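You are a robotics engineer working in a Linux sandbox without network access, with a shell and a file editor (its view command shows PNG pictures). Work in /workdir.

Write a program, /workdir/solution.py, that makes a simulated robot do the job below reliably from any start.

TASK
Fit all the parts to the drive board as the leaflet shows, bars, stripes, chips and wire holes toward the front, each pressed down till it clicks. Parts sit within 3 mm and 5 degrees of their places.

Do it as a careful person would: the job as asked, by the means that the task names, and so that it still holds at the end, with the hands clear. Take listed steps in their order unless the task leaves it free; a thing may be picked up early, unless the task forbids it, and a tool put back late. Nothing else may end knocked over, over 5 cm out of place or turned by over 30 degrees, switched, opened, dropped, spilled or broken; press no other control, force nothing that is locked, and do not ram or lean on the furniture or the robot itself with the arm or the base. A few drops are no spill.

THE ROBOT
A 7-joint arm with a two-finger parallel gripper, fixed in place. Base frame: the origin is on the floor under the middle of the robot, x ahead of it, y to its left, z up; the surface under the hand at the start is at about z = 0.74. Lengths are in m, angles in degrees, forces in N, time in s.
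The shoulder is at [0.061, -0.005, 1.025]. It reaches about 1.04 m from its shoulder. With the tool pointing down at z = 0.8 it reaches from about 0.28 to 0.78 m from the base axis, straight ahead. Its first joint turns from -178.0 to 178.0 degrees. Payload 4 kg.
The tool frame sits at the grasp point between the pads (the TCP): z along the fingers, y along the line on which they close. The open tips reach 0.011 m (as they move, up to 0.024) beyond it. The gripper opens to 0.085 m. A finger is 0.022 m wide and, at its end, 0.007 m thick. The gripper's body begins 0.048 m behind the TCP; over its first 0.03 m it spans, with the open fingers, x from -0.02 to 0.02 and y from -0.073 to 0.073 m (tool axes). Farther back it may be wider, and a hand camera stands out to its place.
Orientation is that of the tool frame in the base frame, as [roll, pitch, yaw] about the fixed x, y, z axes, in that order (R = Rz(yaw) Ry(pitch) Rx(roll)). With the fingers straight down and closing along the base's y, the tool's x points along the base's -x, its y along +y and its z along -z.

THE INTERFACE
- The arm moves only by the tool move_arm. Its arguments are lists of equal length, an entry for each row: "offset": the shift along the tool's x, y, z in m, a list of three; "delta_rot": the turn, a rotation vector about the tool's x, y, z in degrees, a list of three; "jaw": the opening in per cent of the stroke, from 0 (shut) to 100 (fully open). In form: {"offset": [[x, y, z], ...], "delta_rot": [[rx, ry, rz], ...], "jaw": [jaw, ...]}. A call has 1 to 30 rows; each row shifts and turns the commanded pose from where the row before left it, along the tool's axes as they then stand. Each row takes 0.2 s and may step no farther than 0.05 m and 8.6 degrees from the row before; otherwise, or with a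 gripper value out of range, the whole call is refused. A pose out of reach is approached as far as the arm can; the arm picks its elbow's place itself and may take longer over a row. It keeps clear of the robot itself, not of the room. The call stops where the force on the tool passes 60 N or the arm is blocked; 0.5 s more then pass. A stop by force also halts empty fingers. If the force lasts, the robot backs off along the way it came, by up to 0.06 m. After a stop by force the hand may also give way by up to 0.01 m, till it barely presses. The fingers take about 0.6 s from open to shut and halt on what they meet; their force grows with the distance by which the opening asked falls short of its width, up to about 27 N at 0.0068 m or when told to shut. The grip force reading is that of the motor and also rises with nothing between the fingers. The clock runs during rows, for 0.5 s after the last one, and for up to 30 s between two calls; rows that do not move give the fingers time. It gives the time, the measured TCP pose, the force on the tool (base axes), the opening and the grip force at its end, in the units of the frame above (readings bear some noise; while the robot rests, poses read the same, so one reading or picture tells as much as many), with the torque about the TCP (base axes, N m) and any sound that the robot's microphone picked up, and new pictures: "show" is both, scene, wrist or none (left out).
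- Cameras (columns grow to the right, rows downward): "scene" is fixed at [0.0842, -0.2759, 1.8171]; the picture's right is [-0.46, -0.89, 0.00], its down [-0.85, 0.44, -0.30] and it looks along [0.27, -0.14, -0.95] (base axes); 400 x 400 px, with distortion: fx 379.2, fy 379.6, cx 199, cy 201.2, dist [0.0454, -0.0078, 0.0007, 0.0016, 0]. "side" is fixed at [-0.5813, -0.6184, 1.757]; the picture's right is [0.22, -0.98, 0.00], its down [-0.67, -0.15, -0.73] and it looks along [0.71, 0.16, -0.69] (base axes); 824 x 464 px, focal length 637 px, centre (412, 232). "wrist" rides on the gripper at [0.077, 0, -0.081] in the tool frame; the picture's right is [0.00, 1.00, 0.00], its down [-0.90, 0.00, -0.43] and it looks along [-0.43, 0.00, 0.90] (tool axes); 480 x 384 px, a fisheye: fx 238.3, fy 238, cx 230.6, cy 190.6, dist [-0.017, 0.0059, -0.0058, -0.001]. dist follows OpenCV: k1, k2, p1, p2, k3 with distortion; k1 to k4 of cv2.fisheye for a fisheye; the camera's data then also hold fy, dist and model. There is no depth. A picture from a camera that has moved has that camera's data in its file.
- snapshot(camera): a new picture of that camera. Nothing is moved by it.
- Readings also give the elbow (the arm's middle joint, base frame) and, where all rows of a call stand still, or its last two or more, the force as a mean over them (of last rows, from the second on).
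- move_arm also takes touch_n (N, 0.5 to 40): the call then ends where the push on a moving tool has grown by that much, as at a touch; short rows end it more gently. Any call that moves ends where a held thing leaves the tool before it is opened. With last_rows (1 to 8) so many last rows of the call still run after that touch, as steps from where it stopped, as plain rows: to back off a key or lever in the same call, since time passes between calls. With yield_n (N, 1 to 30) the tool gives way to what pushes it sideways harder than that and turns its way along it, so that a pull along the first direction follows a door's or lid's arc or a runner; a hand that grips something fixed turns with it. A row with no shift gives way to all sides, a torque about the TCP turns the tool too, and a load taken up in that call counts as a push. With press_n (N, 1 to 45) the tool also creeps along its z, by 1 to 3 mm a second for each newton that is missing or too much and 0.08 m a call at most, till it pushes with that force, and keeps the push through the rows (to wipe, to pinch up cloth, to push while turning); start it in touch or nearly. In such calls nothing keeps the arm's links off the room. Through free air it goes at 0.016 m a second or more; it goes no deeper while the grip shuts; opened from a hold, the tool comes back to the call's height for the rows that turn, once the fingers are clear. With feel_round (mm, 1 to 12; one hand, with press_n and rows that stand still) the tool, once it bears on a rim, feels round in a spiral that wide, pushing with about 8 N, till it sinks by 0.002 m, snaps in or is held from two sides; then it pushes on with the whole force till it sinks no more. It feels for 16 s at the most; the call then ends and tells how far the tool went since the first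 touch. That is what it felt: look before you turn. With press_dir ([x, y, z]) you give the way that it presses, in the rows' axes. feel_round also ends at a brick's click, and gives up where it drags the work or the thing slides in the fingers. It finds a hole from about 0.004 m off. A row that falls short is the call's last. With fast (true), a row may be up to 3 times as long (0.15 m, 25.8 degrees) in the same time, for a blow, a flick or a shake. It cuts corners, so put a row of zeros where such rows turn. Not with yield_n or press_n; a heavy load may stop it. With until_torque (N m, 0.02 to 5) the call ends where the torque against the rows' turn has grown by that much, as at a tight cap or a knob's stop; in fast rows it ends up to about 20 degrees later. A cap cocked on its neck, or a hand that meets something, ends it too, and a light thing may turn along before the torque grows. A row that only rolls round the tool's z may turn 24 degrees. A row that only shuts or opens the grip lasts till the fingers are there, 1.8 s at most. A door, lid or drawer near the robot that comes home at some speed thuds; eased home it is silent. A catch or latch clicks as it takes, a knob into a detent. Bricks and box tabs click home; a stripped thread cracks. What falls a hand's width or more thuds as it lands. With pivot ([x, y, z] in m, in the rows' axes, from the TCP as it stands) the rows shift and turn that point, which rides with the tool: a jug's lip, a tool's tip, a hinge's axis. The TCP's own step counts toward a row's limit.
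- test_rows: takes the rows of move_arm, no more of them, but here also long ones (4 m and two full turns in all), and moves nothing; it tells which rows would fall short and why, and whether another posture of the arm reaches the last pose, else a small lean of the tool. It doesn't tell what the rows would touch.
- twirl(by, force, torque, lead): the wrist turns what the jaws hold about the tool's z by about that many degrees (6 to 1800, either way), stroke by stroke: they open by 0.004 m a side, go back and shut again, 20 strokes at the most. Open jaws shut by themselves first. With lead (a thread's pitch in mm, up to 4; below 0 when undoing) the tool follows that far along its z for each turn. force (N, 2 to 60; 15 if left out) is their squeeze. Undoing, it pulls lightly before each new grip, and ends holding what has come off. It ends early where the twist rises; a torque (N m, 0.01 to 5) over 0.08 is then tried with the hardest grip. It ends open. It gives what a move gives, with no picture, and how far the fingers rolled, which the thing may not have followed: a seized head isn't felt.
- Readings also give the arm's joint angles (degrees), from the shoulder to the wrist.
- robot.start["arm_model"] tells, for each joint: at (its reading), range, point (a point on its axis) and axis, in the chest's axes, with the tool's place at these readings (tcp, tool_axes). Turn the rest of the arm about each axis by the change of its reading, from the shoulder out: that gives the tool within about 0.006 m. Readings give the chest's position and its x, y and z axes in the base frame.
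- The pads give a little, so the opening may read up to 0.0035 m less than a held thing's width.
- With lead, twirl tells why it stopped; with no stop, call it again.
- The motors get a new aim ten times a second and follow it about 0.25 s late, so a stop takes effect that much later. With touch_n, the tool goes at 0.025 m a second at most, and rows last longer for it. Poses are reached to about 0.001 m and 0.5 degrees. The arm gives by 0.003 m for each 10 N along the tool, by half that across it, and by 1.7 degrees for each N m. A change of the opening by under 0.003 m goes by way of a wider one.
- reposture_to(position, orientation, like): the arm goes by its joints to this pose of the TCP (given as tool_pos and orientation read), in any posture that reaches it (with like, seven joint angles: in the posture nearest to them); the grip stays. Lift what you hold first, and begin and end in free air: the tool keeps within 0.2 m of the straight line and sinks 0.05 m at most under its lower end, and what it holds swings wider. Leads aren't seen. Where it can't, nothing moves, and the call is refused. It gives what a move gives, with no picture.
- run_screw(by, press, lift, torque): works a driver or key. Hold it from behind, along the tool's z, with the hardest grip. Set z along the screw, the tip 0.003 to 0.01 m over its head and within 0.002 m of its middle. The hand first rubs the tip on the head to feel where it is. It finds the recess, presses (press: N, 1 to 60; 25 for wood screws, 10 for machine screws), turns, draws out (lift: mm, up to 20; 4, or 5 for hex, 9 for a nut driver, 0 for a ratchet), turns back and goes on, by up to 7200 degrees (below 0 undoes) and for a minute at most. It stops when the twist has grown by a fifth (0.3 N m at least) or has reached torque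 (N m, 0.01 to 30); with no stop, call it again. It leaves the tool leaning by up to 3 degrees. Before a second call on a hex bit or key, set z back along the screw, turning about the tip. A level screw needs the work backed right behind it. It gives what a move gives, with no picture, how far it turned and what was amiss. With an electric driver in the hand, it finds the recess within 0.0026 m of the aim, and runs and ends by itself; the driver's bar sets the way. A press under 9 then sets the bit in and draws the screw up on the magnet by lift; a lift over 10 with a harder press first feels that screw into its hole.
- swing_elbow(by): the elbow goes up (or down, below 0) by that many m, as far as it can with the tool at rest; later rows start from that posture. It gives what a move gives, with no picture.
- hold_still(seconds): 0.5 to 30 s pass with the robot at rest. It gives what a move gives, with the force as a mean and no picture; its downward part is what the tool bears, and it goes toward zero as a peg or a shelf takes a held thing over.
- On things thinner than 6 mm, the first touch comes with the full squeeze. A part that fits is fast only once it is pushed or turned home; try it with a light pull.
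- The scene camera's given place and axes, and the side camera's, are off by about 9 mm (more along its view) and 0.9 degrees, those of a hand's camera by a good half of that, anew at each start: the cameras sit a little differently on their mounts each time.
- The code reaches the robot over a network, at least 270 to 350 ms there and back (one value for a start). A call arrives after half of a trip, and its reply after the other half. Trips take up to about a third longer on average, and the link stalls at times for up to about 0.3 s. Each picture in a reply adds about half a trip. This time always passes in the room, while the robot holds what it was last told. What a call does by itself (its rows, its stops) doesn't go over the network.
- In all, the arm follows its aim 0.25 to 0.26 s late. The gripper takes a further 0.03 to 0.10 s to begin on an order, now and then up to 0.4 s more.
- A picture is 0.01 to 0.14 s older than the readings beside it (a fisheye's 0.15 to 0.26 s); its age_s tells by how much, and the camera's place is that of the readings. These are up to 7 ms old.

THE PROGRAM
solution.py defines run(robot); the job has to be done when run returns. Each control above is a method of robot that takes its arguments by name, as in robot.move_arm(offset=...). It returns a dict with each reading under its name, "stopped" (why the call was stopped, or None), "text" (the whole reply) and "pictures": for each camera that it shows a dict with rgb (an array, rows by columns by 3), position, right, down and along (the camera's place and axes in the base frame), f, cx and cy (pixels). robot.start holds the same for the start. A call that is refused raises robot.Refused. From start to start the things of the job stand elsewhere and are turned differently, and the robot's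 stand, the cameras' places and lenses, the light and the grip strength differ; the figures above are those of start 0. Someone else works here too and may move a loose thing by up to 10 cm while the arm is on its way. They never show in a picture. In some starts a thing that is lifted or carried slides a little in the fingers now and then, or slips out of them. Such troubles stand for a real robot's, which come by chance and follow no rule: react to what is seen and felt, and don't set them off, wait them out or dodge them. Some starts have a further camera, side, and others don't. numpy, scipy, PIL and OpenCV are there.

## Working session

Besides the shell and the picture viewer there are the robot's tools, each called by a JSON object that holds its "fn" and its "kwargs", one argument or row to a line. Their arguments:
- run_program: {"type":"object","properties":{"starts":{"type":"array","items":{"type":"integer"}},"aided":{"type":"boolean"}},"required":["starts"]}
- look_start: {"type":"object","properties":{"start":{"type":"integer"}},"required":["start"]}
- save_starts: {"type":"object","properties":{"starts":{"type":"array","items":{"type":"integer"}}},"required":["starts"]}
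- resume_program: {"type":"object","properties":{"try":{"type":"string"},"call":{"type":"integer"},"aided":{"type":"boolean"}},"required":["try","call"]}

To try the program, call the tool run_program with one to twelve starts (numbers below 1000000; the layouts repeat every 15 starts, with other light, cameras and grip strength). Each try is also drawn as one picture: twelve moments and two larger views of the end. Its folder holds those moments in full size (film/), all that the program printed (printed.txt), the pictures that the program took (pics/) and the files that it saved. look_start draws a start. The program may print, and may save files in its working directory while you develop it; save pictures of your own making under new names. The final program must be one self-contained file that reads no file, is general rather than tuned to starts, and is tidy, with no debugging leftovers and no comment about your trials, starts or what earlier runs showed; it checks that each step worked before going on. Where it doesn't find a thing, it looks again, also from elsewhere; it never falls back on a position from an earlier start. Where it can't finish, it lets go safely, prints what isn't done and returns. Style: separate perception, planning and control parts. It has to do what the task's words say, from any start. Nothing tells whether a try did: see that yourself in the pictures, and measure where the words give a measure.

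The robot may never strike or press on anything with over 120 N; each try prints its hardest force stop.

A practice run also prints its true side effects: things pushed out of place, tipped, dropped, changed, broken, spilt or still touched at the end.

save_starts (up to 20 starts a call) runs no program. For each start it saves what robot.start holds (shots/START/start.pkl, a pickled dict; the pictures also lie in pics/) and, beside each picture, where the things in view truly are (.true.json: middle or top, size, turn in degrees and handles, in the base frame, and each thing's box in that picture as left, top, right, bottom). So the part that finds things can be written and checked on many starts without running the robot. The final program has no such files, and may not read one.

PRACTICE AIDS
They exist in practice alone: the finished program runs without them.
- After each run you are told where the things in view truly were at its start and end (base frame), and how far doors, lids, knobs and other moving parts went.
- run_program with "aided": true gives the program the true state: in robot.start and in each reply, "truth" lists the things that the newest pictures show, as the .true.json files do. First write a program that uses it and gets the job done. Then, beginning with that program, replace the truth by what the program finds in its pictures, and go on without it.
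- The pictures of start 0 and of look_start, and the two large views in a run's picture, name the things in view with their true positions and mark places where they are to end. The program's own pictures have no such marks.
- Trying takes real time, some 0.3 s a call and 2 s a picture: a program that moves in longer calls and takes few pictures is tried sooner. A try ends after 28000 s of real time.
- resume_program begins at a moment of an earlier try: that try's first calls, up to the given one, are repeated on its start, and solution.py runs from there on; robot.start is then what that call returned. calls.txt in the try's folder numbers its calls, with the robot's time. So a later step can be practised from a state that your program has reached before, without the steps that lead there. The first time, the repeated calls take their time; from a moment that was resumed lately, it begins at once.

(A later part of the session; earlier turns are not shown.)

```bash
cd /workdir; cat dev/src/45_furniture.py dev/src/60_kinematics.py dev/src/75_routes.py dev/src/80_arm.py
```

```text
# =============================================================================
# Perception: the trays, the leaflet and other things on the bench
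# =============================================================================

MAP_HALF, MAP_CELL = (0.66, 0.42), 4 * MM


def material_map(views, board, material, level):
    """A map round the board: each view's chance that a level plane shows the material (NaN: not seen)."""
    grid = carry(board, plane_grid(*MAP_HALF, MAP_CELL, level))
    maps = []
    for view in views:
        tones = tone_bin(view.sample(view.project(grid)) * view.gain)
        own, other = (densities()[MATERIALS.index(name), tones] for name in (material, "anything"))
        seen = view.shows(grid.reshape(-1, 3)).reshape(own.shape) & (np.linalg.norm(grid - view.eye, axis=-1) < 0.55)
        maps.append(np.ma.array(own / (own + other), mask=~seen))
    return np.ma.stack(maps)


def match_rectangle(image, size, allowed, yaws):
    """The pose in the board's frame of the rectangle that is highest inside and lowest round it."""
    grid = plane_grid(*MAP_HALF, MAP_CELL)
    reach = MAP_CELL * round((np.hypot(*size) / 2 + 0.02) / MAP_CELL)
    best = (-np.inf, None)
    for yaw in yaws:
        beyond = (np.abs(plane_grid(reach, reach, MAP_CELL) @ turn(Z, yaw))[..., :2] - np.divide(size, 2)).max(-1)
        kernel = np.clip(-beyond / MAP_CELL, -1, 1) * (np.abs(beyond) < 0.02)
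        response = cv2.filter2D(np.float32(image), -1, np.float32(kernel / np.abs(kernel).sum()))
        at = np.unravel_index(np.argmax(np.where(allowed(grid[..., 0], grid[..., 1]), response, -np.inf)), image.shape)
        if response[at] > best[0]:
            best = (response[at], frame(turn(Z, yaw), grid[at]))
    return best[1]


def fit_edges(views, shape, pose, spread, reaches, others=(), axes=np.eye(3)):
    """Fits a pose to the shape's edges; spread is how far it may shift along and turn about each of the axes."""
    moved, twists = np.zeros(6), np.kron(np.eye(2), axes)
    for reach in reaches:
        about = carry(pose, shape.middle)
        found = [match_edges(view, shape, pose, reach, others) for view in views]
        change = solve_edges([(each, each.rows(about) @ twists) for each in found], np.power(spread, -2.0), -moved, reach)
        moved += change
        pose = nudged(pose, twists @ change, about)
    return pose, found


ON_BENCH = (0.01, 0.01, 1e-5, 1e-5, 1e-5, 0.1)


def locate_trays(views, board):
    """The poses of the trays on the two sides of the board."""
    foam = material_map(views, board, "foam", TRAY_TOP * MM).mean(0).filled(0)
    poses = {}
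    for side, sign in (("left", -1), ("right", 1)):
        size = (TRAYS[side].high - TRAYS[side].low)[:2]
        pose = board @ match_rectangle(foam, size, lambda x, y: (sign * x > 0.2) & (np.abs(y) < 0.2), range(-30, 31, 2))
        near = [view for view in views if np.linalg.norm(view.eye - pose[:3, 3]) < 0.45]
        poses[side] = levelled(fit_edges(near, TRAYS[side], pose, ON_BENCH, (4, 3, 2, 1.5))[0])
    return poses


def locate_tall_things(views, board):
    """The leaflet and whatever else covers a large stretch of the bench behind the board."""
    covered = 1 - material_map(views, board, "bench", 0).max(0).filled(1)
    size = (LEAFLET.high - LEAFLET.low)[:2]
    pose = board @ match_rectangle(covered, size, lambda x, y: (y > 0.2) & (np.abs(x) < 0.25), range(-20, 21))
    pose = levelled(fit_edges(views, LEAFLET, pose @ frame(None, -LEAFLET.middle * (1, 1, 0)), ON_BENCH, (6, 4, 3, 2))[0])
    things = [(LEAFLET, pose)]
    grid = plane_grid(*MAP_HALF, MAP_CELL)
    beside = np.abs(carry(inverse(pose) @ board, grid)[..., 0]) > size[0] / 2 + 0.1
    blots = cv2.morphologyEx(np.uint8((covered > 0.7) & beside & (grid[..., 1] > 0.14)), cv2.MORPH_OPEN, np.ones((14, 14)))
    labels, count = ndimage.label(blots)
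    for label in range(1, count + 1):
        outline = cv2.convexHull(np.float32(grid[labels == label][:, :2] / MM))[:, 0]
        things.append((Shape([Solid(cv2.approxPolyDP(outline, 4, True)[:, 0], 0, 330, "clutter")]), board))
    return things


class Terrain:
    """The height of what stands on the bench, on a millimetre grid round the board."""

    SIZE = np.int32(np.multiply(MAP_HALF, 2000)) + 1

    def __init__(self, board, heights=None):
        self.board, self.spread = board, {}
        self.heights = np.zeros(self.SIZE[::-1], np.float32) if heights is None else heights

    def adding(self, things):
        heights = self.heights.copy()
        for shape, pose in things:
            pose = inverse(self.board) @ pose
            for solid in shape.solids:
                corners = (carry(pose, solid.corners)[:, :2] + MAP_HALF) / MM
                low, high = (np.clip(np.int32(end), 0, self.SIZE) for end in (corners.min(0), corners.max(0) + 2))
                for row in range(low[1], high[1], 100):
                    x, y = np.meshgrid(np.arange(low[0], high[0]), np.arange(row, min(row + 100, high[1])))
                    starts = np.stack([x * MM - MAP_HALF[0], y * MM - MAP_HALF[1], np.ones(x.shape)], -1)
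                    top = 1 - solid.entry(carry(inverse(pose), starts), -pose[2, :3])[0]
                    if solid.mark is None:
                        heights[y, x] = np.maximum(heights[y, x], top)
                    elif shape in TRAYS.values():
                        heights[y, x] -= np.isfinite(top) * POCKET_DEPTH * MM
        return Terrain(self.board, heights)

    def widened(self, margin):
        if margin not in self.spread:
            disc = cv2.getStructuringElement(cv2.MORPH_ELLIPSE if abs(margin) < 5 else cv2.MORPH_RECT,
                                             (2 * abs(margin) + 1,) * 2)
            self.spread[margin] = (cv2.dilate if margin > 0 else cv2.erode)(self.heights, disc)
        return self.spread[margin]

    def clearance(self, points, margin=0):
        """How high points are over the terrain, widened by a margin in millimetres (below 0: narrowed)."""
        local = carry(inverse(self.board), points)
        x, y = (np.clip(np.int32((local[..., k] + MAP_HALF[k]) / MM + 0.5), 0, self.SIZE[k] - 1) for k in (0, 1))
        return local[..., 2] - self.widened(margin)[y, x]

    def lowest(self, poses, points, margin):
        """For each pose, the least clearance of the points that it carries."""
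        if not len(poses):
            return np.zeros(0)
        if len(poses) > 400:
            return np.hstack([self.lowest(half, points, margin) for half in np.array_split(poses, 2)])
        grid = frame(np.diag([1 / MM, 1 / MM, 1]), (*np.divide(MAP_HALF, MM), 0)) @ inverse(self.board)
        x, y, z = np.float32((grid @ poses)[:, :3].swapaxes(0, 1)) @ np.float32([*points.T, np.ones(len(points))])
        return (z - cv2.remap(self.widened(margin), x, y, cv2.INTER_NEAREST, borderMode=cv2.BORDER_REPLICATE)).min(1)


# =============================================================================
# Planning: the arm's postures
# =============================================================================

DOWN = np.diag([-1.0, 1.0, -1.0]) @ turn(Z, 180)


def pointing_down(camera_heading, pitch=0.0):
    """The tool with its camera toward a heading; a pitch swings the fingers that way too."""
    return turn(Z, camera_heading) @ turn(Y, -pitch) @ DOWN


class Kinematics:
    """The arm seen as a shoulder, an elbow and a wrist, which is good to a few degrees."""

    SWIVELS = np.radians(np.arange(-60, 61, 10))

    def __init__(self, start):
        model = start["arm_model"]
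        points = np.array(model["point"])
        self.shoulder = np.add(start["chest position"], (*points[0, :2], points[1, 2]))
        self.upper, self.fore, self.hand = np.linalg.norm(np.diff([*points[1::2], model["tcp"]], axis=0), axis=1)
        self.low, self.high = np.array(model["range"]).T

    def chain(self, joints):
        """The elbows, the wrists and the tool poses for rows of joint angles."""
        q = np.atleast_2d(joints).T
        upper = turns(Z, q[0]) @ turns(Y, q[1])
        fore = upper @ turns(Z, -q[2]) @ turns(Y, q[3])
        hand = fore @ turns(Z, -q[4]) @ turns(Y, q[5]) @ turns(Z, 180 - q[6])
        elbows = self.shoulder + self.upper * upper[:, :, 2]
        wrists = elbows + self.fore * fore[:, :, 2]
        return elbows, wrists, [frame(axes, wrist + self.hand * axes[:, 2]) for axes, wrist in zip(hand, wrists)]

    def postures(self, poses):
        """For each pose, sets of joint angles that reach it, and how awkward each is (infinity: unusable)."""
        line = (poses[:, :3, 3] - self.hand * poses[:, :3, 2] - self.shoulder)[:, None]
        distance = np.linalg.norm(line, axis=-1, keepdims=True)
        along = np.clip((self.upper ** 2 - self.fore ** 2 + distance ** 2) / (2 * distance), -self.upper, self.upper)
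        side = unit(np.cross(Z, line))
        out = np.cos(self.SWIVELS)[:, None] * np.cross(unit(line), side) + np.sin(self.SWIVELS)[:, None] * side
        elbow = along * unit(line) + np.sqrt(self.upper ** 2 - along ** 2) * out
        sign = np.where(np.sum(elbow[..., :2] * line[..., :2], -1) < 0, -1, 1)
        q1 = np.degrees(np.arctan2(sign * elbow[..., 1], sign * elbow[..., 0]))
        q2 = sign * np.degrees(np.arccos(np.clip(elbow[..., 2] / self.upper, -1, 1)))
        upper = turns(Z, q1) @ turns(Y, q2)
        x, y, z = np.einsum("nsij,nsi->jns", upper, unit(line - elbow))
        q3, q4 = -np.degrees(np.arctan2(y, x)), np.degrees(np.arccos(np.clip(z, -1, 1)))
        wrist = (upper @ turns(Z, -q3) @ turns(Y, q4)).swapaxes(2, 3) @ poses[:, None, :3, :3] @ turn(Z, 180)
        q5 = -np.degrees(np.arctan2(wrist[..., 1, 2], wrist[..., 0, 2]))
        q6 = np.degrees(np.arccos(np.clip(wrist[..., 2, 2], -1, 1)))
        q7 = -np.degrees(np.arctan2(wrist[..., 2, 1], -wrist[..., 2, 0]))
        joints = np.concatenate([np.stack([q1, q2, q3, q4, q5 + flip, q6 * (1 - flip / 90), q7 + flip], -1)
                                 for flip in (0, 180)], 1)
        joints = (joints + 180) % 360 - 180
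        room = np.minimum(joints - self.low - (12, 5, 12, 14, 12, 3, 10), self.high - joints - (12, 5, 12, 8, 12, 3, 10))
        strain = np.sum(1.5 * np.exp(-room / 7), -1) + 1.5 * np.exp(-(joints[..., 5] / 18) ** 2)
        strain += np.tile(self.SWIVELS, 2) ** 2 + (joints[..., 2] / 120) ** 2 + (joints[..., 4] / 150) ** 2
        return joints, np.where((room.min(-1) > 0) & (np.hypot(line[..., 0], line[..., 1]) > 0.17), strain, np.inf)

    def strains(self, poses):
        return self.postures(np.asarray(poses))[1].min(1)

    def posture(self, pose, near):
        """The easiest posture for the pose, with some weight on staying near another."""
        joints, strain = (each[0] for each in self.postures(pose[None]))
        return joints[np.argmin(strain + np.abs(joints - near).sum(1) / 1500)]

    @staticmethod
    def twisted(joints):
        """Whether the wrist or the shoulder is bent the wrong way round."""
        return abs(joints[4]) > 110 or abs(joints[2]) > 110

    def twist(self, start, end):
        """How far the tool turns about its own axis when the joints go straight from start to end."""
        poses = self.chain(np.linspace(start, end, 16))[2]
        return sum(rotvec(a[:3, :3].T @ b[:3, :3])[2] for a, b in zip(poses, poses[1:]))

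    def arc(self, start, end, twist, inward=0.0):
        """Close poses on a way round the shoulder, bent inward, with the roll of the tool nearest to twist."""
        axis = np.cross(start[:3, 2], end[:3, 2])
        tilt = angle_between(start[:3, 2], end[:3, 2])
        roll = rotvec((turn(axis, tilt) @ start[:3, :3]).T @ end[:3, :3])[2]
        roll += 360 * round((twist - roll) / 360)
        ends = [pose[:3, 3] - self.shoulder for pose in (start, end)]
        polar = [(np.hypot(*place[:2]), heading(place), place[2]) for place in ends]
        count = 2 * int(max((apart(start, end)[0] + 2 * inward) / 0.034, np.hypot(roll, tilt) / 7.8)) + 2
        poses = []
        for share in np.linspace(0, 1, count + 1):
            radius, around, height = np.add(polar[0], share * np.subtract(polar[1], polar[0]))
            poses.append(frame(turn(axis, share * tilt) @ start[:3, :3] @ turn(Z, share * roll),
                               self.shoulder + turn(Z, around) @ (radius - inward * np.sin(np.pi * share), 0, height)))
        return np.array(poses)

    def aloft(self, pose):
        """The pose moved to where the arm has room to swing."""
        wrist = pose[:3, 3] - self.hand * pose[:3, 2] - self.shoulder
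        radius = np.hypot(*wrist[:2])
        place = pose[:3, 3] + wrist * (1, 1, 0) * (np.clip(radius, 0.33, 0.42) / radius - 1)
        return frame(pose[:3, :3], (*place[:2], BENCH + 0.27))

    def turning_poses(self, goal, start):
        """Poses aloft in which the arm may change its posture on the way to a goal."""
        poses = [goal]
        for pose, pitch in itertools.product((goal, start), (20, 50, 0)):
            poses.append(frame(pointing_down(heading(pose[:3, 3] - self.shoulder), pitch), pose[:3, 3]))
        return [self.aloft(pose) for pose in poses]


# =============================================================================
# Planning: routes and viewpoints
# =============================================================================

HEADROOM = 0.018


def raised(path, terrain, points):
    """The path lifted, without dips, till the points that ride with the tool pass well over the terrain."""
    heights = ndimage.maximum_filter1d(path[:, 2, 3] + np.maximum(HEADROOM - terrain.lowest(path, points, 20), 0), 5)
    path = path.copy()
    path[:, 2, 3] = np.minimum(np.maximum.accumulate(heights), np.maximum.accumulate(heights[::-1])[::-1])
    return path[::2]


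def routes(kinematics, start, joints, goal, terrain, points):
    """Paths that rise, cross over and come down to the goal, the easiest first."""
    twist = kinematics.twist(joints, kinematics.posture(goal, joints))
    for roll in (twist, twist - np.copysign(360, twist)):
        paths = [raised(kinematics.arc(start, goal, roll, inward), terrain, points) for inward in (0, 0.08, 0.18)]
        paths.sort(key=lambda path: 0.005 * len(path) + path[:, 2, 3].max() + 0.3 * np.isinf(kinematics.strains(path)).mean())
        yield from ([path[0], *path, path[-1], goal] for path in paths)


def steep_viewpoints(kinematics, camera, point, side):
    """Easy tool poses from which the hand camera, turned to a side, looks down on a point."""
    rotations = [pointing_down(heading(point - kinematics.shoulder) + side, pitch) for pitch in (10, 0, 20, -10)]
    poses = [frame(each, point - each @ (camera[:3, 3] + 0.19 * camera[:3, 2])) for each in rotations]
    return [pose for pose, strain in zip(poses, kinematics.strains(poses)) if strain < 2]


def viewpoints(kinematics, camera, point, distance, things, terrain, tool, earlier):
    """Tool poses from which the hand camera looks at a point, the best first.

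    Sights that differ from those of the earlier views are preferred.
    """
    outward = heading(point - kinematics.shoulder)
    rotations = [pointing_down(outward + side, pitch) for side in range(-150, 151, 30) for pitch in range(-20, 61, 10)]
    poses = np.array([frame(rotation, point - rotation @ (camera[:3, 3] + distance * farther * camera[:3, 2]))
                      for farther in (1, 1.25, 1.6, 2) for rotation in rotations])
    eyes = (poses @ camera)[:, :3, 3]
    sights = unit(eyes - point)
    costs = 0.5 * kinematics.strains(poses) + 2.5 * np.log(np.linalg.norm(eyes - point, axis=1) / distance)
    costs += [apart(pose, tool)[1] / 150 for pose in poses] + 1.5 * np.abs(sights[:, 2] - (0.8 if earlier else 0.93))
    costs[terrain.lowest(poses, np.vstack(hand_points(STROKE)), 20) < HEADROOM] = np.inf
    for view in earlier:
        costs += 3 * np.maximum(0.9 - np.linalg.norm(sights - unit(view.eye - point), axis=1), 0)
    cloud = point + 0.012 * sphere_points(8) * (1, 1, 0.3)
    hidden = [shape.blocks(carry(inverse(pose), cloud), sights[:, None] @ pose[:3, :3]) for shape, pose in things]
    costs += 4 * np.any(hidden, 0).mean(1)
    return [poses[index] for index in np.argsort(costs)[:6] if np.isfinite(costs[index])]


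# =============================================================================
# Control: the arm
# =============================================================================

class Arm:
    """The robot's controls in terms of poses in the base frame.

    The aim is the commanded pose, and the bias is the twist by which the tool has lately come to rest off it.
    """

    def __init__(self, robot):
        self.robot = robot
        self.kinematics = Kinematics(robot.start)
        self.jaw = STROKE
        self.clicked, self.pops = False, []
        self.note(robot.start)
        self.aim, self.bias = self.pose, np.zeros(6)

    def note(self, reply):
        self.reply = reply
        self.pose = frame(Rotation.from_euler("xyz", reply["orientation"], degrees=True).as_matrix(),
                          reply["tool_pos"])
        self.joints = np.array(reply["joint angles"])
        self.opening = max(reply["grip_width"], 0.0)
        self.force = np.array(reply.get("mean force", reply["force"]))
        self.stopped = reply["stopped"]
        sounds = " ".join(line for line in reply["text"].splitlines() if line.startswith("heard"))
        for sound in re.findall("snap|click|pop", sounds):
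            self.clicked = sound != "pop"
            if not self.clicked:
                self.pops.append(self.pose[:3, 3])
        if sounds: trace('sound', sounds)  # DEV

    def settle(self, aim, trust=1.0):
        """Takes a pose for the commanded one, and learns from how far the tool rests off it."""
        miss = np.r_[(self.pose - aim)[:3, 3], np.radians(rotvec(self.pose[:3, :3] @ aim[:3, :3].T))]
        self.aim, self.bias = aim, trust * miss + (1 - trust) * self.bias

    def near(self, pose):
        distance, angle = apart(pose, self.pose)
        return distance < 0.01 and angle < 5

    def rows(self, path, step, swing=8.0):
        """Rows that lead the commanded pose through the poses of the path."""
        offsets, rotations, pose = [], [], self.aim
        for goal in path:
            distance, angle = apart(pose, goal)
            count = int(max(distance / step, angle / swing)) + 1
            for following in [between(pose, goal, (row + 1) / count) for row in range(count)]:
                change = inverse(pose) @ following
                offsets.append(change[:3, 3].tolist())
                rotations.append(rotvec(change[:3, :3]).tolist())
                pose = following
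        return offsets, rotations

    def send(self, offsets, rotations, **options):
        """Runs rows; False if the arm was stopped or fell short."""
        for first in range(0, len(offsets), 30):
            chunk = slice(first, first + 30)
            self.note(self.robot.move_arm(offset=offsets[chunk], delta_rot=rotations[chunk],
                                          jaw=[100 * self.jaw / STROKE] * len(offsets[chunk]), **options))
            if self.stopped or "out of reach" in self.reply["text"]:
                return False
        return True

    def rest(self, rows, **options):
        still = [[0, 0, 0]] * rows
        if not self.send(still, still, **options):
            self.settle(self.pose)

    def move(self, *path, step=0.04, **options):
        """Moves through the poses; False if the arm was stopped or didn't get there."""
        start, goal = self.aim, path[-1]
        if self.send(*self.rows(path, step), **options):
            if not self.near(goal):
                self.rest(3)
                trace('lag', offset(self.pose, goal, np.eye(3), np.zeros(3)), self.joints)  # DEV
            if self.near(goal):
                self.settle(goal, np.clip(apart(start, goal)[0] / 0.03, 0.6, 1))
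            else:
                self.settle(self.pose)
            return True
        if "row's line" in self.reply["text"]:
            line = (goal - start)[:3, 3]
            share = (self.pose - start)[:3, 3] @ line / (line @ line + 1e-12)
            self.settle(between(start, goal, np.clip(share, 0, 1)))
        else:
            self.settle(self.pose)
        return not self.stopped and self.near(goal)

    def steer(self, goal, step, **options):
        """A short straight move that allows for the bias."""
        return self.move(nudged(goal, -self.bias, goal[:3, 3]), step=step, **options)

    def shift(self, by, step, **options):
        return self.move(shifted(self.aim, by), step=step, **options)

    def press(self, newtons, **options):
        """Pushes straight down with a force."""
        self.rest(3, press_n=newtons, press_dir=(-self.aim[2, :3]).tolist(), **options)
        self.settle(self.pose)

    def press_till_click(self, newtons):
        """Pushes down, and gives way to the side load that makes a part bind."""
        for _ in range(4):
            self.press(newtons)
            trace('press', self.pose[:3, 3] / MM, self.force, self.clicked)  # DEV
            aside = self.force * (1, 1, 0)
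            if self.clicked or np.linalg.norm(aside) < 1.5:
                break
            self.shift(aside * 0.22 * MM, 0.002)

    def relax(self):
        """Backs off till the tool barely presses."""
        for _ in range(4):
            self.rest(2)
            if self.force[2] < 2.0:
                break
            self.shift(self.force * (0.15, 0.15, 0.42) * MM, 0.004)
            self.settle(self.pose)

    def raise_elbow(self):
        self.note(self.robot.swing_elbow(by=0.3))

    def can_follow(self, path):
        offsets, rotations = self.rows(path[:-3:1 + len(path) // 24] + path[-3:], step=1.0, swing=90.0)
        try:
            reply = self.robot.test_rows(offset=offsets, delta_rot=rotations, jaw=[100] * len(offsets))
        except self.robot.Refused:
            return False
        self.tested = reply["text"]  # DEV
        return "would fall short" not in reply

    def set_jaw(self, opening):
        self.jaw = float(np.clip(opening, 0, STROKE))
        self.rest(3)

    def swing(self, pose, like):
        """Goes to the pose by the joints; False if that was refused or stopped."""
        angles = Rotation.from_matrix(pose[:3, :3]).as_euler("xyz", degrees=True)
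        try:
            self.note(self.robot.reposture_to(position=pose[:3, 3].tolist(), orientation=angles.tolist(),
                                              like=like.tolist()))
        except self.robot.Refused:
            trace('swing refused', self.joints, like)  # DEV
            return False
        self.settle(self.pose if self.stopped else pose)
        return not self.stopped

    def look(self):
        """A picture from the hand, taken at rest."""
        self.rest(1, show="wrist")
        return View(self.reply["pictures"]["wrist"], self.pose, self.opening)
```

```bash
cd /workdir; cat dev/src/70_grasps.py; cat dev/devlib.py dev/x4.py dev/d.py
```

```text
# =============================================================================
# Planning: grasps and regrasps
# =============================================================================

PAD_HALF = 11 * MM
STEEPEST_LEAN = 62
ROOM = [(6 * MM, 3, 0.0), (4 * MM, 2, 0.4), (2.5 * MM, 2, 0.9), (2 * MM, 1, 2.0)]  # gap, margin (mm), cost
REGRASP_COST, PINCH_COST = 3.0, 3.0


@functools.lru_cache(256)
def hand_points(opening):
    """Points on the fingers, on the rest of the gripper, and on the camera and the wrist."""
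    solids = hand_shape(opening).solids
    slim = [solids[index] for index in (0, 1, 2, 7)]
    fingers, gripper = Shape(slim, spacing=4), Shape([solid for solid in solids if solid not in slim], spacing=14)
    return [np.float32(np.vstack(points)) for points in (
        (fingers.corners, fingers.edges[0]), (gripper.corners, gripper.edges[0]), (WRIST.corners, WRIST.edges[0]))]


def contact(points, areas, pads):
    """For pads (side, depth) that close along -y: where each meets the points; the patch's area, middle and radius."""
    outside = np.maximum(np.abs(points[:, 0] - pads[:, :1]) - PAD_HALF, points[:, 2] - pads[:, 1:])
    level = np.where(outside < 1.5 * MM, points[:, 1], -1).max(1)
    under = (outside < -0.7 * MM) & (points[:, 2] - pads[:, 1:] > -0.035) & (points[:, 1] > level[:, None] - 0.4 * MM)
    weights = under * areas
    area = weights.sum(1) + 1e-12
    middle = weights @ points[:, ::2] / area[:, None]
    spread = weights @ np.sum(points[:, ::2] ** 2, 1) / area - np.sum(middle ** 2, 1)
    return level, area, middle, np.sqrt(np.maximum(spread, 1e-12))


@functools.lru_cache
def skin(shape):
    """Close points on the shape's faces, with their normals and areas."""
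    return shape.surface(1.1 * MM)[:3]


class Grasps:
    """Ways of holding a kind of part: tool poses in its frame, with widths and weaknesses.

    Each comes with its lever: how strongly a push along the pins would twist the part in
    the fingers. Rough grasps may pinch edges and pins; they only serve to shift a part.
    """

    PADS = np.array(list(itertools.product(range(-16, 17, 4), np.arange(-12, 16, 1.5)))) * MM

    def __init__(self, kind, directions, rough=False):
        self.kind, self.rough = kind, rough
        rows = [row for closing, approach in directions
                for row in self.along(np.stack([np.cross(closing, approach), closing, approach], 1))]
        self.poses, self.widths, self.weaknesses, self.levers = map(np.array, zip(*rows))
        self.families = np.unique(self.poses[:, :3, :3].round(3) + 0.0, axis=0, return_inverse=True)[1].ravel()

    def along(self, axes):
        """The useful grasps with the tool's axes as given, and with the tool turned half round."""
        points, normals, areas = skin(self.kind.shape)
        points, facing, sides = (points - self.kind.hub) @ axes, normals @ axes[:, 1], []
        for side in (1, -1):
            near = side * facing > 0.3
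            bearing = areas * (self.rough | (side * facing > 0.98))
            sides.append(contact(points[near] * (1, side, 1), bearing[near], self.PADS))
        level, area, middle, radius = map(np.array, zip(*sides))
        skew, off_centre = np.linalg.norm([middle[0] - middle[1], middle.mean(0)], axis=-1)
        if self.rough:
            radius = radius.max(0) + MM
            weakness = 3 * MM / radius + 3 * MM ** 2 / area.min(0) + (skew / (radius + 0.2 * level.sum(0))) ** 2
            weakness += 0.2 * (off_centre / radius) ** 2
        else:
            radius = radius.min(0)
            weakness = 4 * MM / radius + 25 * MM ** 2 / area.min(0) + (skew ** 2 + 0.1 * off_centre ** 2) / radius ** 2
        weakness += np.abs(self.PADS[:, 0]) / 0.06
        deepest = np.where(weakness < 7, weakness, np.inf).reshape(9, -1)
        better = deepest < np.minimum.accumulate(np.c_[np.full(9, np.inf), deepest[:, :-1]], 1) - 0.05
        rows = []
        for index in np.flatnonzero(better):
            (side, depth), width = self.PADS[index], level[:, index].sum()
            origin = self.kind.hub + axes @ (side, level[0, index] - width / 2, depth - finger_reach(width))
            centre = self.kind.hub + axes[:, ::2] @ middle[:, index].mean(0)
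            lever = abs(centre @ np.cross(axes[:, 1], Z)) / radius[index]
            rows += [(frame(axes * flip, origin), round(width, 3), weakness[index], lever) for flip in (1, (-1, -1, 1))]
        return rows


@functools.lru_cache
def firm_grasps(kind):
    """Grasps across two flat faces."""
    axes = turns(Z, np.arange(0, 180, 15)) @ X if kind is CAN else (X, Y)
    return Grasps(kind, [(closing, approach) for closing in axes for approach in turns(closing, np.arange(0, 360, 7.5)) @ Z])


def rough_grasps(part):
    """Level pinches from all sides of the part as it lies."""
    back = part.pose[:3, :3].T
    return Grasps(part.kind, [(back @ closing, back @ approach) for closing in turns(Z, np.arange(0, 180, 7.5)) @ X
                              for approach in turns(closing, np.arange(-60, 61, 15)) @ -Z], rough=True)


def fingers_fit(terrain, tools, width, gap, margin):
    """Whether the fingers have room to come along the tool's axis with a gap to the part, and to close."""
    closed, opened = hand_points(width)[0], hand_points(round(width + 2 * gap, 3))[0]
    fits = np.ones(len(tools), bool)
    for points in (closed[:16], closed, opened, opened - 0.012 * Z):
        fits[fits] = terrain.lowest(tools[fits], points, margin) > 0.9 * MM
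    return fits


def room_costs(terrain, tools, width):
    """What the lack of room round the hand costs at each tool pose (infinity: none), and the gap to open by."""
    costs, gaps = np.full(len(tools), np.inf), np.zeros(len(tools))
    _, gripper, wrist = hand_points(round(width + 2 * ROOM[0][0], 3))
    index = np.arange(len(tools))
    for gap, margin, cost in ROOM:
        fits = fingers_fit(terrain, tools[index], width, gap, margin)
        clear = index[fits]
        clear = clear[terrain.lowest(tools[clear], wrist, 14) > 8 * MM]
        clear = clear[terrain.lowest(tools[clear], gripper, 6) > 5 * MM]
        costs[clear], gaps[clear] = cost, gap
        index = index[~fits]
    return costs, gaps


def grasp_costs(grasps, pose, terrain, kinematics):
    """What each grasp costs with the part at the pose (infinity: impossible), and the gap to open by."""
    costs, gaps = np.full(len(grasps.poses), np.inf), np.zeros(len(grasps.poses))
    _, skew, down = (pose[2, :3] @ grasps.poses[:, :3, :3]).T
    lean = np.degrees(np.arccos(np.clip(-down, -1, 1)))
    index = np.flatnonzero((lean < STEEPEST_LEAN) & (np.abs(skew) < 0.8))
    _, first, family = np.unique(grasps.families[index], return_index=True, return_inverse=True)
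    strain = np.full(len(costs), np.inf)
    tools = pose @ grasps.poses[index[first]]
    strain[index] = np.maximum(kinematics.strains(tools), kinematics.strains(frame(None, 0.06 * Z) @ tools))[family]
    for width in np.unique(grasps.widths[index]):
        index = np.flatnonzero(np.isfinite(strain) & (grasps.widths == width))
        costs[index], gaps[index] = room_costs(terrain, pose @ grasps.poses[index], width)
    return costs + 0.6 * strain + 0.7 * (lean / 60) ** 2 + 3 * skew ** 2, gaps


@dataclass
class Transfer:
    """One move of a part: the grasp (the tool in the part's frame), where it goes, and the gaps at both ends."""
    part: Sighting
    grasp: np.ndarray
    width: float
    rough: bool
    goal: np.ndarray
    final: bool
    pick_gap: float
    drop_gap: float
    cost: float


def seat_poses(scene, seat):
    pose = scene.board @ seat.pose
    return [pose, pose @ HALF_TURN] if seat.kind.symmetric else [pose]


def seat_error(scene, seat, pose):
    """How far a part's underside is beside and above its seat, and by how much the part is turned."""
    error = min((inverse(goal) @ pose for goal in seat_poses(scene, seat)), key=lambda each: -np.trace(each))
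    return np.hypot(*error[:2, 3]), error[2, 3], apart(error, np.eye(4))[1]


def stands_in(scene, seat, pose):
    """Whether a part is the right way round and has its pins in the socket."""
    aside, above, angle = seat_error(scene, seat, pose)
    return aside < 3 * MM and -3 * MM < above < 0.8 * seat.kind.pin_length and angle < 20


def seat_covered(terrain, seat):
    """Whether something lies where the part's body is to go."""
    footprint = plane_grid(*(seat.kind.shape.high[:2] - MM), 2 * MM)
    return terrain.clearance(carry(terrain.board @ seat.pose, footprint)).min() < -5 * MM


def pressing_pose(scene, kinematics, top):
    """The easiest pose of the tool with the tips of the shut fingers on a point."""
    tools = np.array([frame(pointing_down(around), top + finger_reach(0) * Z) for around in range(0, 360, 15)])
    room = scene.terrain().lowest(frame(None, 8 * MM * Z) @ tools, np.vstack(hand_points(0)), 3)
    return tools[np.argmin(np.minimum(kinematics.strains(tools), 50) - np.minimum(room, 5 * MM) / MM)]


def upright_grasp(part, kinematics):
    """The transfer, to nowhere, that takes a standing part from above with the finger tips on the ground."""
    body = part.kind.solids[0].corners
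    width, ground = np.ptp(body[:, 1]), carry(part.pose, body)[:, 2].min()
    tools = [frame(pointing_down(heading(part.pose[:3, 0]) + around), (*part.middle[:2], ground + finger_reach(width)))
             for around in (0, 180)]
    grasp = inverse(part.pose) @ tools[kinematics.strains(tools).argmin()]
    return Transfer(part, grasp, width, False, part.pose, False, 4 * MM, 4 * MM, 0)


def rocked(tool, width, angle):
    """The tool tipped sideways over the outer edge of a finger tip."""
    edge = carry(tool, (0, np.sign(angle) * (width / 2 + 7.5 * MM), finger_reach(width)))
    return nudged(tool, np.r_[0, 0, 0, np.radians(angle) * tool[:3, 0]], edge)


def free_spot(scene, terrain, kinematics):
    """A place on the bare bench with room round it and within easy reach."""
    grid = carry(scene.board, plane_grid(*MAP_HALF, MAP_CELL))
    room = ndimage.distance_transform_edt(terrain.clearance(grid, 3) > -MM) * MAP_CELL
    room = np.minimum(room, ndimage.distance_transform_edt(scene.bare) * MAP_CELL + 0.06)
    merit = np.minimum(room, 0.11) - 0.25 * np.abs(np.linalg.norm((grid - kinematics.shoulder)[..., :2], axis=-1) - 0.47)
    return grid[np.unravel_index(np.where(scene.bare, merit, -np.inf).argmax(), merit.shape)]


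def perches(part, scene, terrain, kinematics, turned_over):
    """Poses in which the part can be put down to take it anew: as it lies, or also on its other sides."""
    kind = part.kind
    spot = free_spot(scene, terrain, kinematics)
    rotations = [part.pose[:3, :3]]
    if turned_over:
        rotations += [aligning(up, Z) for up, tipping in kind.rests if (tipping > 10 or up @ X > 0.99) and up @ Z > -0.5]
    poses = [settled(kind, frame(rotation, spot - rotation @ kind.hub), terrain) for rotation in rotations]
    poses = [pose for number, pose in enumerate(poses) if not number or pose[2, :3] @ poses[0][2, :3] < 0.999]
    if kind is CAN and turned_over:
        pockets = [carry(scene.trays[side], np.array([x, y, TRAY_TOP]) * MM) for side in scene.trays
                   for x, y, *size in TRAY_POCKETS[side] if 16 < min(size) and max(size) < 20]
        ring = 0.018 * turns(Z, np.arange(0, 360, 30)) @ X
        poses += [frame(None, pocket) for pocket in pockets if terrain.clearance(pocket + ring, 4).min() > -MM]
    return [nudged(pose, np.radians([0, 0, 0, 0, 0, yaw]), carry(pose, kind.hub))
            for pose in poses for yaw in range(0, 360, 30)]


class Planner:
    """Finds the first move of the cheapest way to bring a part to its seat."""

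    def __init__(self, scene, kinematics, part, seat, failed=()):
        self.scene, self.kinematics, self.part, self.failed = scene, kinematics, part, failed
        self.terrain = scene.terrain(without=[part])
        self.grasps = firm_grasps(part.kind)
        self.seats = seat_poses(scene, seat)
        costs, self.seat_gaps = self.table(self.grasps, self.seats)
        lean = np.arccos(np.clip(-self.grasps.poses[:, 2, 2], -1, 1))
        self.seat_costs = costs + 0.5 * self.grasps.levers ** 2 + lean ** 2 + (np.inf if seat_covered(self.terrain, seat) else 0)

    def table(self, grasps, poses):
        """The costs and the gaps, with a row for each pose of the part and a column for each grasp."""
        return np.stack([np.float32(grasp_costs(grasps, pose, self.terrain, self.kinematics)) for pose in poses], 1)

    def cheapest(self, grasps, goals, costs, gaps, final):
        picks, pick_gaps = grasp_costs(grasps, self.part.pose, self.terrain, self.kinematics)
        for tool in self.failed:
            picks += 2 * (np.einsum("nij,ij->n", (self.part.pose @ grasps.poses)[:, :3, :3], tool[:3, :3]) > 2.9)
        totals = picks + grasps.weaknesses + costs
        goal, index = np.unravel_index(totals.argmin(), totals.shape)
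        return Transfer(self.part, grasps.poses[index], grasps.widths[index], grasps.rough, goals[goal], final,
                        pick_gaps[index], gaps[goal, index], totals[goal, index])

    def direct(self):
        return self.cheapest(self.grasps, self.seats, self.seat_costs, self.seat_gaps, True)

    def by_perch(self):
        goals = perches(self.part, self.scene, self.terrain, self.kinematics, turned_over=True)
        places, gaps = self.table(self.grasps, goals)
        ahead = self.seat_costs.min(0)
        for _ in range(3):
            self.onward = REGRASP_COST + (places + self.grasps.weaknesses + ahead).min(1, keepdims=True)
            ahead = np.minimum(ahead, (places + self.onward).min(0))
        return self.cheapest(self.grasps, goals, places + self.onward, gaps, False)

    def by_pinch(self):
        grasps = rough_grasps(self.part)
        goals = perches(self.part, self.scene, self.terrain, self.kinematics, turned_over=False)
        places, gaps = self.table(grasps, goals)
        return self.cheapest(grasps, goals, places + self.onward[:len(goals)] + PINCH_COST, gaps, False)

    def aside(self):
        """The best transfer to the free spot, wherever the part is to go later."""
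        self.onward = np.zeros((12, 1))
        goals = perches(self.part, self.scene, self.terrain, self.kinematics, turned_over=False)
        transfer = self.cheapest(self.grasps, goals, *self.table(self.grasps, goals), False)
        return transfer if transfer.cost < PINCH_COST + 4 else min(transfer, self.by_pinch(), key=lambda each: each.cost)

    def best(self):
        """The best transfer; its cost is infinite if there is none."""
        transfer = self.direct()
        if transfer.cost > REGRASP_COST + 3:
            transfer = min(transfer, self.by_perch(), key=lambda each: each.cost)
            if transfer.cost > self.onward.min() + PINCH_COST + 2:
                transfer = min(transfer, self.by_pinch(), key=lambda each: each.cost)
        return transfer


def obstacle(scene, kinematics, part, seat):
    """The loose part that is best moved to get at this part or at its seat, or None."""
    places = np.array([part.middle, (scene.board @ seat.pose)[:3, 3]])
    others = {other: np.linalg.norm(places - other.middle, axis=1).min() for other in scene.loose if other is not part}
    movable = [other for other in sorted(others, key=others.get)[:4]
               if others[other] < 0.13 and np.isfinite(Planner(scene, kinematics, other, seat).aside().cost)]
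    for other in movable:
        without = dataclasses.replace(scene, loose=[each for each in scene.loose if each is not other])
        if np.isfinite(Planner(without, kinematics, part, seat).best().cost):
            return other
    return movable[0] if movable else None


def way_down(scene, kinematics, part, grip, width):
    """The transfer that puts a held part on the free spot with the least trouble."""
    terrain = scene.terrain()
    goals = np.array(perches(part, scene, terrain, kinematics, turned_over=True))
    tools = goals @ inverse(grip)
    lack = [np.maximum(MM - terrain.lowest(tools, points, 5), 0) for points in hand_points(round(width, 3))]
    costs = np.minimum(kinematics.strains(tools), 50) + sum(lack) / MM + 3 * (1 + tools[:, 2, 2])
    return Transfer(part, inverse(grip), width, True, goals[costs.argmin()], False, 0, ROOM[0][0], costs.min())


# ---- dev only ----
import pickle, time, os, json
np.set_printoptions(suppress=True, linewidth=200, precision=1)
KEPT = []
JOB = None
def trace(*a):
    t = JOB.arm.reply['t'] if JOB else 0
    with open('trace.txt', 'a') as f: print('%6.1f c%d v%d' % (t, CALLS[0], len(KEPT) - 1), *[round(x, 2) if isinstance(x, float) else x for x in a], file=f)
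def keep(view):
    if JOB is None: return
    d = dict(view.__dict__); d['rgb'] = view.rgb.astype(np.uint8)
    d['scene'] = scene_state(JOB); KEPT.append(0)
    os.makedirs('views', exist_ok=True); pickle.dump(d, open('views/%03d.pkl' % (len(KEPT) - 1), 'wb'))
def scene_state(job):
    s = job.scene
    return dict(board=s.board, trays=s.trays, tall=[(None if sh is LEAFLET else sh.solids[0].corners, p) for sh, p in s.tall],
                loose=[(p.kind.name, p.pose) for p in s.loose], fitted=[LEAFLET_ORDER.index(x) for x in s.fitted],
                load=job.load and (job.load.part.kind.name, job.load.grip, job.load.width))
def offset(a, b, axes, about):
    return '%s%s' % ((carry(a, about) - carry(b, about)) @ axes / MM, rotvec(a[:3, :3] @ b[:3, :3].T) @ axes)
def describe(s, part, scene):
    if s is None: return None
    return 'at %s tilt %.0f%s col %.2f edge %.2f top %.0f front %.0f moved %s' % (np.round(carry(inverse(scene.board), s.middle) / MM), angle_between(s.pose[:3, 2], Z),
        ' flat' * s.flat, s.colour, s.edges, s.sure_of_top, s.sure_of_front, offset(s.pose, part.pose, np.eye(3), s.kind.shape.middle))
def describe_transfer(t):
    lean = lambda T: angle_between(T[:3, 2], -Z) * (1 if T[2, 0] > 0 else -1)
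    return '%s %s w%.0f lean %.0f>%.0f gaps %.1f %.1f cost %.1f %s' % (t.part.kind.name, 'rough' if t.rough else 'xyz'[np.abs(t.grasp[:3, 1]).argmax()], t.width / MM,
        lean(t.part.pose @ t.grasp), lean(t.goal @ t.grasp), t.pick_gap / MM, t.drop_gap / MM, t.cost, 'FINAL' * int(t.final))
USUAL = ('t', 'tool_pos', 'orientation', 'force', 'wrist_torque', 'grip_width', 'gripper_force', 'joint angles', 'elbow', 'chest position', 'chest axes', 'mean force')
def extra(reply): return [l for l in reply['text'].splitlines() if l.split(':')[0] not in USUAL and not l.startswith('stopped in')]
CALLS = [0]
class Counted:
    def __init__(s, r): s.r = r; s.start = r.start; s.Refused = r.Refused
    def __getattr__(s, n):
        def call(**k):
            CALLS[0] += 1
            try: reply = getattr(s.r, n)(**k)
            except s.Refused as e:
                with open('replies.txt', 'a') as f: print(CALLS[0], n, 'REFUSED', e, file=f)
                raise
            with open('replies.txt', 'a') as f: print(CALLS[0], n, {a: (b if a not in ('offset', 'delta_rot', 'jaw') else len(b)) for a, b in k.items()}, ' | '.join(l for l in reply['text'].splitlines() if not l.startswith(('chest', 'elbow', 'joints allow'))), file=f)
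            return reply
        return call
_print = print
def print(*a, **k):
    if 'file' not in k: trace('>>', *a)
    else: _print(*a, **k)
def save_state(job, name):
    pickle.dump(dict(scene_state(job), bare=job.scene.bare, mount=job.mount, camera=job.camera, gain=job.gain, calls=CALLS[0], start={k: v for k, v in job.robot.start.items()},
                     aim=job.arm.aim, jaw=job.arm.jaw), open(name, 'wb'))
def make_scene(d):
    kinds = {s.kind.name: s.kind for s in LEAFLET_ORDER}
    tall = [(LEAFLET if c is None else Shape([Solid(c[:len(c) // 2, :2] / MM, 0, 330, 'clutter')]), p) for c, p in d['tall']]
    s = Scene(d['board'], d['trays'], tall, d.get('bare'), [Sighting(kinds[n], p, 0, 1, 1) for n, p in d['loose']], [LEAFLET_ORDER[i] for i in d['fitted']])
    s.ground = Terrain(s.board).adding(s.furniture)
    return s
def resumed(robot, run, state, view=None):
    global JOB
    S = pickle.load(open('/workdir/runs/%s/state%02d.pkl' % (run, state), 'rb'))
    c = Counted(robot); now = dict(robot.start); c.start = dict(S['start'])
    JOB = job = Job(c)
    job.arm.note(now); job.arm.aim = job.arm.pose; job.arm.jaw = min(job.arm.opening, STROKE)
    if view is not None: S.update(pickle.load(open('/workdir/runs/%s/views/%03d.pkl' % (run, view), 'rb'))['scene'])
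    job.scene, job.mount, job.camera, job.gain = make_scene(S), S['mount'], S['camera'], S['gain']
    return job

CAP = 3400
def run(robot):
    global JOB
    JOB = job = Job(Counted(robot))
    job.survey()
    carry_on(job)

def carry_on(job):
    import traceback, resource
    skipped = []; advance = job.advance
    def capped(seat):
        if job.arm.reply['t'] > CAP: raise DeadEnd('time cap')
        try: advance(seat)
        except (Setback, DeadEnd): raise
        except Exception: trace('CRASH', traceback.format_exc(limit=-4)); raise Setback('crash')
    job.advance = capped
    for _ in range(40):
        for seat in [s for s in job.scene.empty_seats() if s not in skipped][:1]:
            n = LEAFLET_ORDER.index(seat)
            save_state(job, 'state%02d.pkl' % n)
            trace('=====', n, seat.kind.name, 'cpu %.0f rss %d' % (time.process_time(), resource.getrusage(0).ru_maxrss / 1024))
            try: job.fit(seat)
            except DeadEnd as e: trace('NOT DONE', e); skipped.append(seat)
            job.heed_pops()
    save_state(job, 'state19.pkl'); trace('===== end')
    job.finish()
    for x in (-0.07, 0.07):
        job.look_at(carry(job.scene.board, (x, -0.01, 0.05)), 0.17)
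    job.finish()
    _print('fitted', len(job.scene.fitted))
import sys,pickle,time; sys.path.insert(0,'/workdir/dev')
import os; os.system('sh /workdir/dev/build.sh')
from sol import *
from mont import mont
np.set_printoptions(suppress=True,linewidth=170,precision=3)
def rpy(o): return Rotation.from_euler('xyz',o,degrees=True).as_matrix()
H12=frame(Rotation.from_rotvec([0.42,0.44,0.25],degrees=True).as_matrix(),np.array([-0.52,1.89,0.62])*MM)
B12=frame(turn(Z,-90),(0.557,0.0897,0.74))
def load(p): return pickle.load(open(f'/workdir/runs/{p}/log.pkl','rb'))
def mkview(l,H=H12):
    v=View(l['pictures']['wrist'],frame(rpy(l['orientation']),l['tool_pos']),l['grip_width']); v.pose=v.given@H; return v
def save(n,im): cv2.imwrite(f'/workdir/v/{n}.png',np.clip(im,0,255).astype(np.uint8)[...,::-1])
def rect(v,P,xr,yr,z,res):
    xs=np.arange(xr[0],xr[1],res); ys=np.arange(yr[1],yr[0],-res); A,Bb=np.meshgrid(xs,ys)
    p=carry(P,np.stack([A,Bb,A*0+z],-1)*MM); uv=v.project(p); return v.sample(uv),v.contains(uv)
class Virt:
    def __init__(s,v,P,half=0.032,n=384):
        z=unit(P-v.eye); x=np.cross(z,Z)
        if np.linalg.norm(x)<0.2: x=-v.pose[:3,0]+z*(z@v.pose[:3,0])
        x=unit(x); y=np.cross(z,x); g=np.linspace(-half,half,n); A,Bb=np.meshgrid(g,g)
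        s.im=np.ascontiguousarray(np.clip(v.sample(v.project(P+A[...,None]*x+Bb[...,None]*y)),0,255).astype(np.uint8))
        s.v,s.P,s.x,s.y,s.z,s.half,s.n=v,P,x,y,z,half,n
    def px(s,Q):
        d=Q-s.v.eye; Q=s.v.eye+d*(np.linalg.norm(s.P-s.v.eye)/(d@s.z))[:,None]-s.P
        return (np.stack([Q@s.x,Q@s.y],1)/s.half+1)/2*(s.n-1)
    def dots(s,Q,c=(255,0,255),r=1):
        for p in s.px(Q):
            if np.abs(p).max()<1e4: cv2.circle(s.im,(int(p[0]*16),int(p[1]*16)),int(r*16),c,-1,cv2.LINE_AA,4)
        return s
    def shape(s,sh,pose,c=(255,0,255)):
        i=visible_edges(s.v,sh,pose,()); return s.dots(carry(pose,sh.edges[0][i]),c)
    def text(s,t): cv2.putText(s.im,t,(3,14),0,0.45,(255,255,0),1,cv2.LINE_AA); return s
import glob,json
def survey_log(i): return load(os.path.basename(glob.glob(f'/workdir/runs/009_start{i}')[0] if i<8 else f'010_start{i}'))
def truth(i): return json.load(open(f'/workdir/shots/{i}/pics/000_scene.true.json'))['things']
CAL=pickle.load(open('/workdir/v/cal.pkl','rb'))
def survey(i):
    B,M=CAL[i]; return B,[mkview(l,M) for l in survey_log(i) if l['tag']!='scene']
def mosaic(V,B,xr,yr,z,res):
    xs=np.arange(xr[0],xr[1],res); ys=np.arange(yr[1],yr[0],-res); A,Bb=np.meshgrid(xs,ys)
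    p=carry(B,np.stack([A,Bb,A*0+z],-1)*MM); best=np.zeros(A.shape); im=np.zeros(A.shape+(3,),np.float32)
    for v in V:
        uv=v.project(p); small=p[::6,::6]; ok=v.shows(small.reshape(-1,3)).reshape(small.shape[:2])
        ok=cv2.resize(cv2.erode(ok.astype(np.uint8),np.ones((3,3))),A.shape[::-1],interpolation=0)
        d=v.eye-p; r=np.linalg.norm(d,axis=-1); q=ok*(d[...,2]/r)**4/r
        m=q>best; im[m]=v.sample(uv)[m]; best[m]=q[m]
    return im
FURN=pickle.load(open('/workdir/v/furn.pkl','rb'))
KINDS={s.kind.name:s.kind for s in LEAFLET_ORDER}
TN={'three-way connector':'3-way connector','two-way connector':'2-way connector','four-way connector':'4-way connector','cube relay':'relay'}
def world(i):
    B,V=survey(i); T,Lf=FURN[i]; things=[(BOARD,B),*[(TRAYS[k],T[k]) for k in T],(LEAFLET,Lf)]
    for v in V: balance(v,B,things)
    return B,V,things
def tr(i): return [(KINDS[TN.get(t['name'],t['name'])],t) for t in truth(i)]
def errs(kind,p,t):
    tilt=angle_between(p[:3,2],Z); yaw=heading(p[:3,0]); per=180 if kind.symmetric else 360
    return np.linalg.norm(carry(p,kind.shape.middle)-t['centre'])*1000,tilt-t.get('tilt',0),(yaw-t['yaw']+per/2)%per-per/2
def scene_of(i):
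    F=pickle.load(open('/workdir/v/found.pkl','rb')); B,V=survey(i); sc=Scene(B); sc.map_furniture(V)
    sc.loose=[Sighting(KINDS[f[0]],f[1],0,f[2],f[3]) for f in F[i][0]]
    return sc,Kinematics(pickle.load(open(f'/workdir/shots/{i}/start.pkl','rb'))),V
def kept(run,n):
    d=pickle.load(open('/workdir/runs/%s/views/%03d.pkl'%(run,n),'rb')); v=View.__new__(View); v.__dict__.update(d); v.rgb=v.rgb.astype(np.float32); return v
sys.tracebacklimit=-6 if False else 8
import builtins, sol
print=builtins.print
sol.print=builtins.print
sol.trace=lambda *a: builtins.print(*[round(x,2) if isinstance(x,float) else x for x in a])
```

```bash
cd /workdir; cat dev/v2.py; awk '/===== 11/,/===== 13/' runs/018_start16/trace.txt | cut -c1-200
```

```text
from d import *
# crops round a named loose/held part with overlay of the state's pose
run=sys.argv[1]; name=sys.argv[2]; half=float(sys.argv[3])*MM; ns=eval(sys.argv[4]); over=len(sys.argv)>5
ims=[]
for n in ns:
    v=kept(run,n); sc=v.scene
    if sc['load'] and sc['load'][0].startswith(name): k,p=KINDS[sc['load'][0]],v.tool@sc['load'][1]
    else:
        c=[(KINDS[a],b) for a,b in sc['loose'] if a.startswith(name)]
        if not c: continue
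        k,p=min(c,key=lambda e:np.linalg.norm(v.project(e[1][:3,3])-v.centre))
    w=Virt(v,carry(p,k.shape.middle),half,256).text('v%d'%n)
    if over: w.shape(k.shape,p)
    ims.append(w.im)
mont(ims,5,'/workdir/v/a.png'); print(len(ims))
1467.4 c808 v134 ===== 11 red card cpu 151 rss 279
1475.3 c813 v135 see red card 1 at [239.  38.  35.] tilt 0 flat col 0.36 edge 0.77 top 4913 front 411 moved [-0.1  0.8 -0.2][-0.  0. -0.]
1483.5 c817 v136 see red card 2 at [240.  38.  34.] tilt 0 flat col 0.52 edge 0.79 top 9971 front 1782 moved [-0.2 -0.5 -0.1][ 0.  -0.  -0.2]
1483.5 c817 v136 plan red card y w2 lean -0>0 gaps 6.0 6.0 cost 1.0 FINAL
1494.6 c822 v137 see red card 3 at [240.  39.  34.] tilt 0 flat col 0.46 edge 0.78 top 12522 front 2488 moved [0.1 0.1 0.1][-0.   0.   0.1]
1501.3 c826 v137 grasp False [ 0.1 -0.4 -0.3][ 0.   0.2 -0. ] [-0.2 -0.7  0.7]
1502.9 c827 v137 closed 1.7 2.0 [-0.  -0.1  0. ] 35.3
1505.9 c829 v137 lifted 1.7 [-0.2 -0.2 -0.1] []
1512.4 c834 v138 held0 0.57 [-0.8 -0.2 -0. ][-0.2  0.   0. ]
1512.4 c834 v138 held 0.57 [-0.8 -0.2 -0. ][-0.2  0.   0. ]
1512.4 c834 v138 board seen [ 0.4  0.5 -0. ][ 0.   0.  -0.1]
1518.1 c837 v138 down True [-0.3  0.2  6.3][-0.3  0.2 -0.1] [-1.1 -0.7 -1. ] False
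1525.5 c838 v138 sound heard: snap
1525.5 c838 v138 pressed 3: it sank and bears again, or is h [-0.   0.5  0.5] [-1.6  0.9  8. ] True ['the tool went since the first touch: [-0.0002, 0.0008, -0.0046]', 'heard: snap']
1530.4 c841 v138 left [ 0.4  0.1 -0.3] True
1531.5 c842 v139 confirm at [110.  12.  59.] tilt 1 col 0.22 edge 0.64 top 3413 front 853 moved [-1.9 -1.4  8.7][ 0.8 -1.1 -0.3]
1545.4 c848 v140 confirm at [108.  12.  50.] tilt 0 flat col 0.27 edge 0.59 top 8514 front 1693 moved [0.1 0.3 0.1][-0.   0.  -0.5]
1545.4 c848 v140 ===== 12 purple card cpu 156 rss 279
1609.1 c889 v150 parts 7 of 7 sought ['purple card']
1619.0 c893 v151 see purple card 1 at [-289.   15.   38.] tilt 25 col 0.42 edge 0.62 top 3088 front 1332 moved [-0.9 -0.7  3.2][ 26.6  27.2 174.8]
1630.6 c898 v152 see purple card 1 at [-290.   16.   35.] tilt 0 flat col 0.51 edge 0.75 top 6637 front 402 moved [ 1.4  0.8 -3.6][ -26.9  -27.1 -175.4]
1642.9 c903 v153 see purple card 2 at [-290.   16.   35.] tilt 0 flat col 0.50 edge 0.70 top 13661 front 377 moved [0.1 0.1 0.1][  -0.   -0. -180.]
1642.9 c903 v153 plan purple card y w2 lean -0>0 gaps 6.0 6.0 cost 1.0 FINAL
1656.3 c909 v154 see purple card 3 at [-290.   16.   35.] tilt 0 flat col 0.49 edge 0.70 top 16242 front 729 moved [-0.  0.  0.][ 0.  -0.   0.1]
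1663.3 c913 v154 grasp False [ 0.4 -0.1  0.3][ 0.2  0.1 -0.2] [-0.2 -0.4 -0.1]
1664.9 c914 v154 closed 1.6 2.0 [-0.1  0.  -0.1] 36.0
1667.8 c916 v154 lifted 1.6 [ 0.2  0.  -0.2] []
1678.2 c921 v155 held0 0.56 [-1.3 -0.1  0. ][-0.1 -0.   0.1]
1678.2 c921 v155 held 0.56 [-1.3 -0.1  0. ][-0.1 -0.   0.1]
1678.2 c921 v155 board seen [ 0.9  1.4 -0. ][ 0.1  0.1 -0.2]
1683.8 c924 v155 down True [0.6 0.  8. ][-0.  -0.2  0. ] [-0.1  0.4 -0.1] False
1689.5 c925 v155 sound heard: snap
1689.5 c925 v155 pressed 3: it sank and bears again, or is h [-2.2 -1.   1.2] [-0.4  0.2  8.1] True ['the tool went since the first touch: [-0.0027, -0.0008, -0.0068]', 'heard: snap']
1694.4 c928 v155 left [ 0.9  0.8 -0.7] True
1695.5 c929 v156 confirm at [108. -19.  51.] tilt 2 col 0.38 edge 0.55 top 2636 front 421 moved [0.2 0.2 1. ][-1.1 -1.5 -0.3]
1695.5 c929 v156 ===== 13 ring inductor cpu 164 rss 279
```

```bash
cd /workdir; grep -n "parts " runs/018_start16/trace.txt | cut -c1-160; cd dev; export OMP_NUM_THREADS=1; python3 v2.py 018_start16 purple 32 '[151,152,153,154,155,156]' 2>&1 | tail -1
```

```text
2:  95.8 c62 v14 parts 19 of 19 sought ['film capacitor', 'film capacitor', 'red fuse', 'blue fuse']
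137: 795.0 c446 v82 parts 15 of 16 sought ['blue fuse', 'purple card']
309:1609.1 c889 v150 parts 7 of 7 sought ['purple card']
6
```

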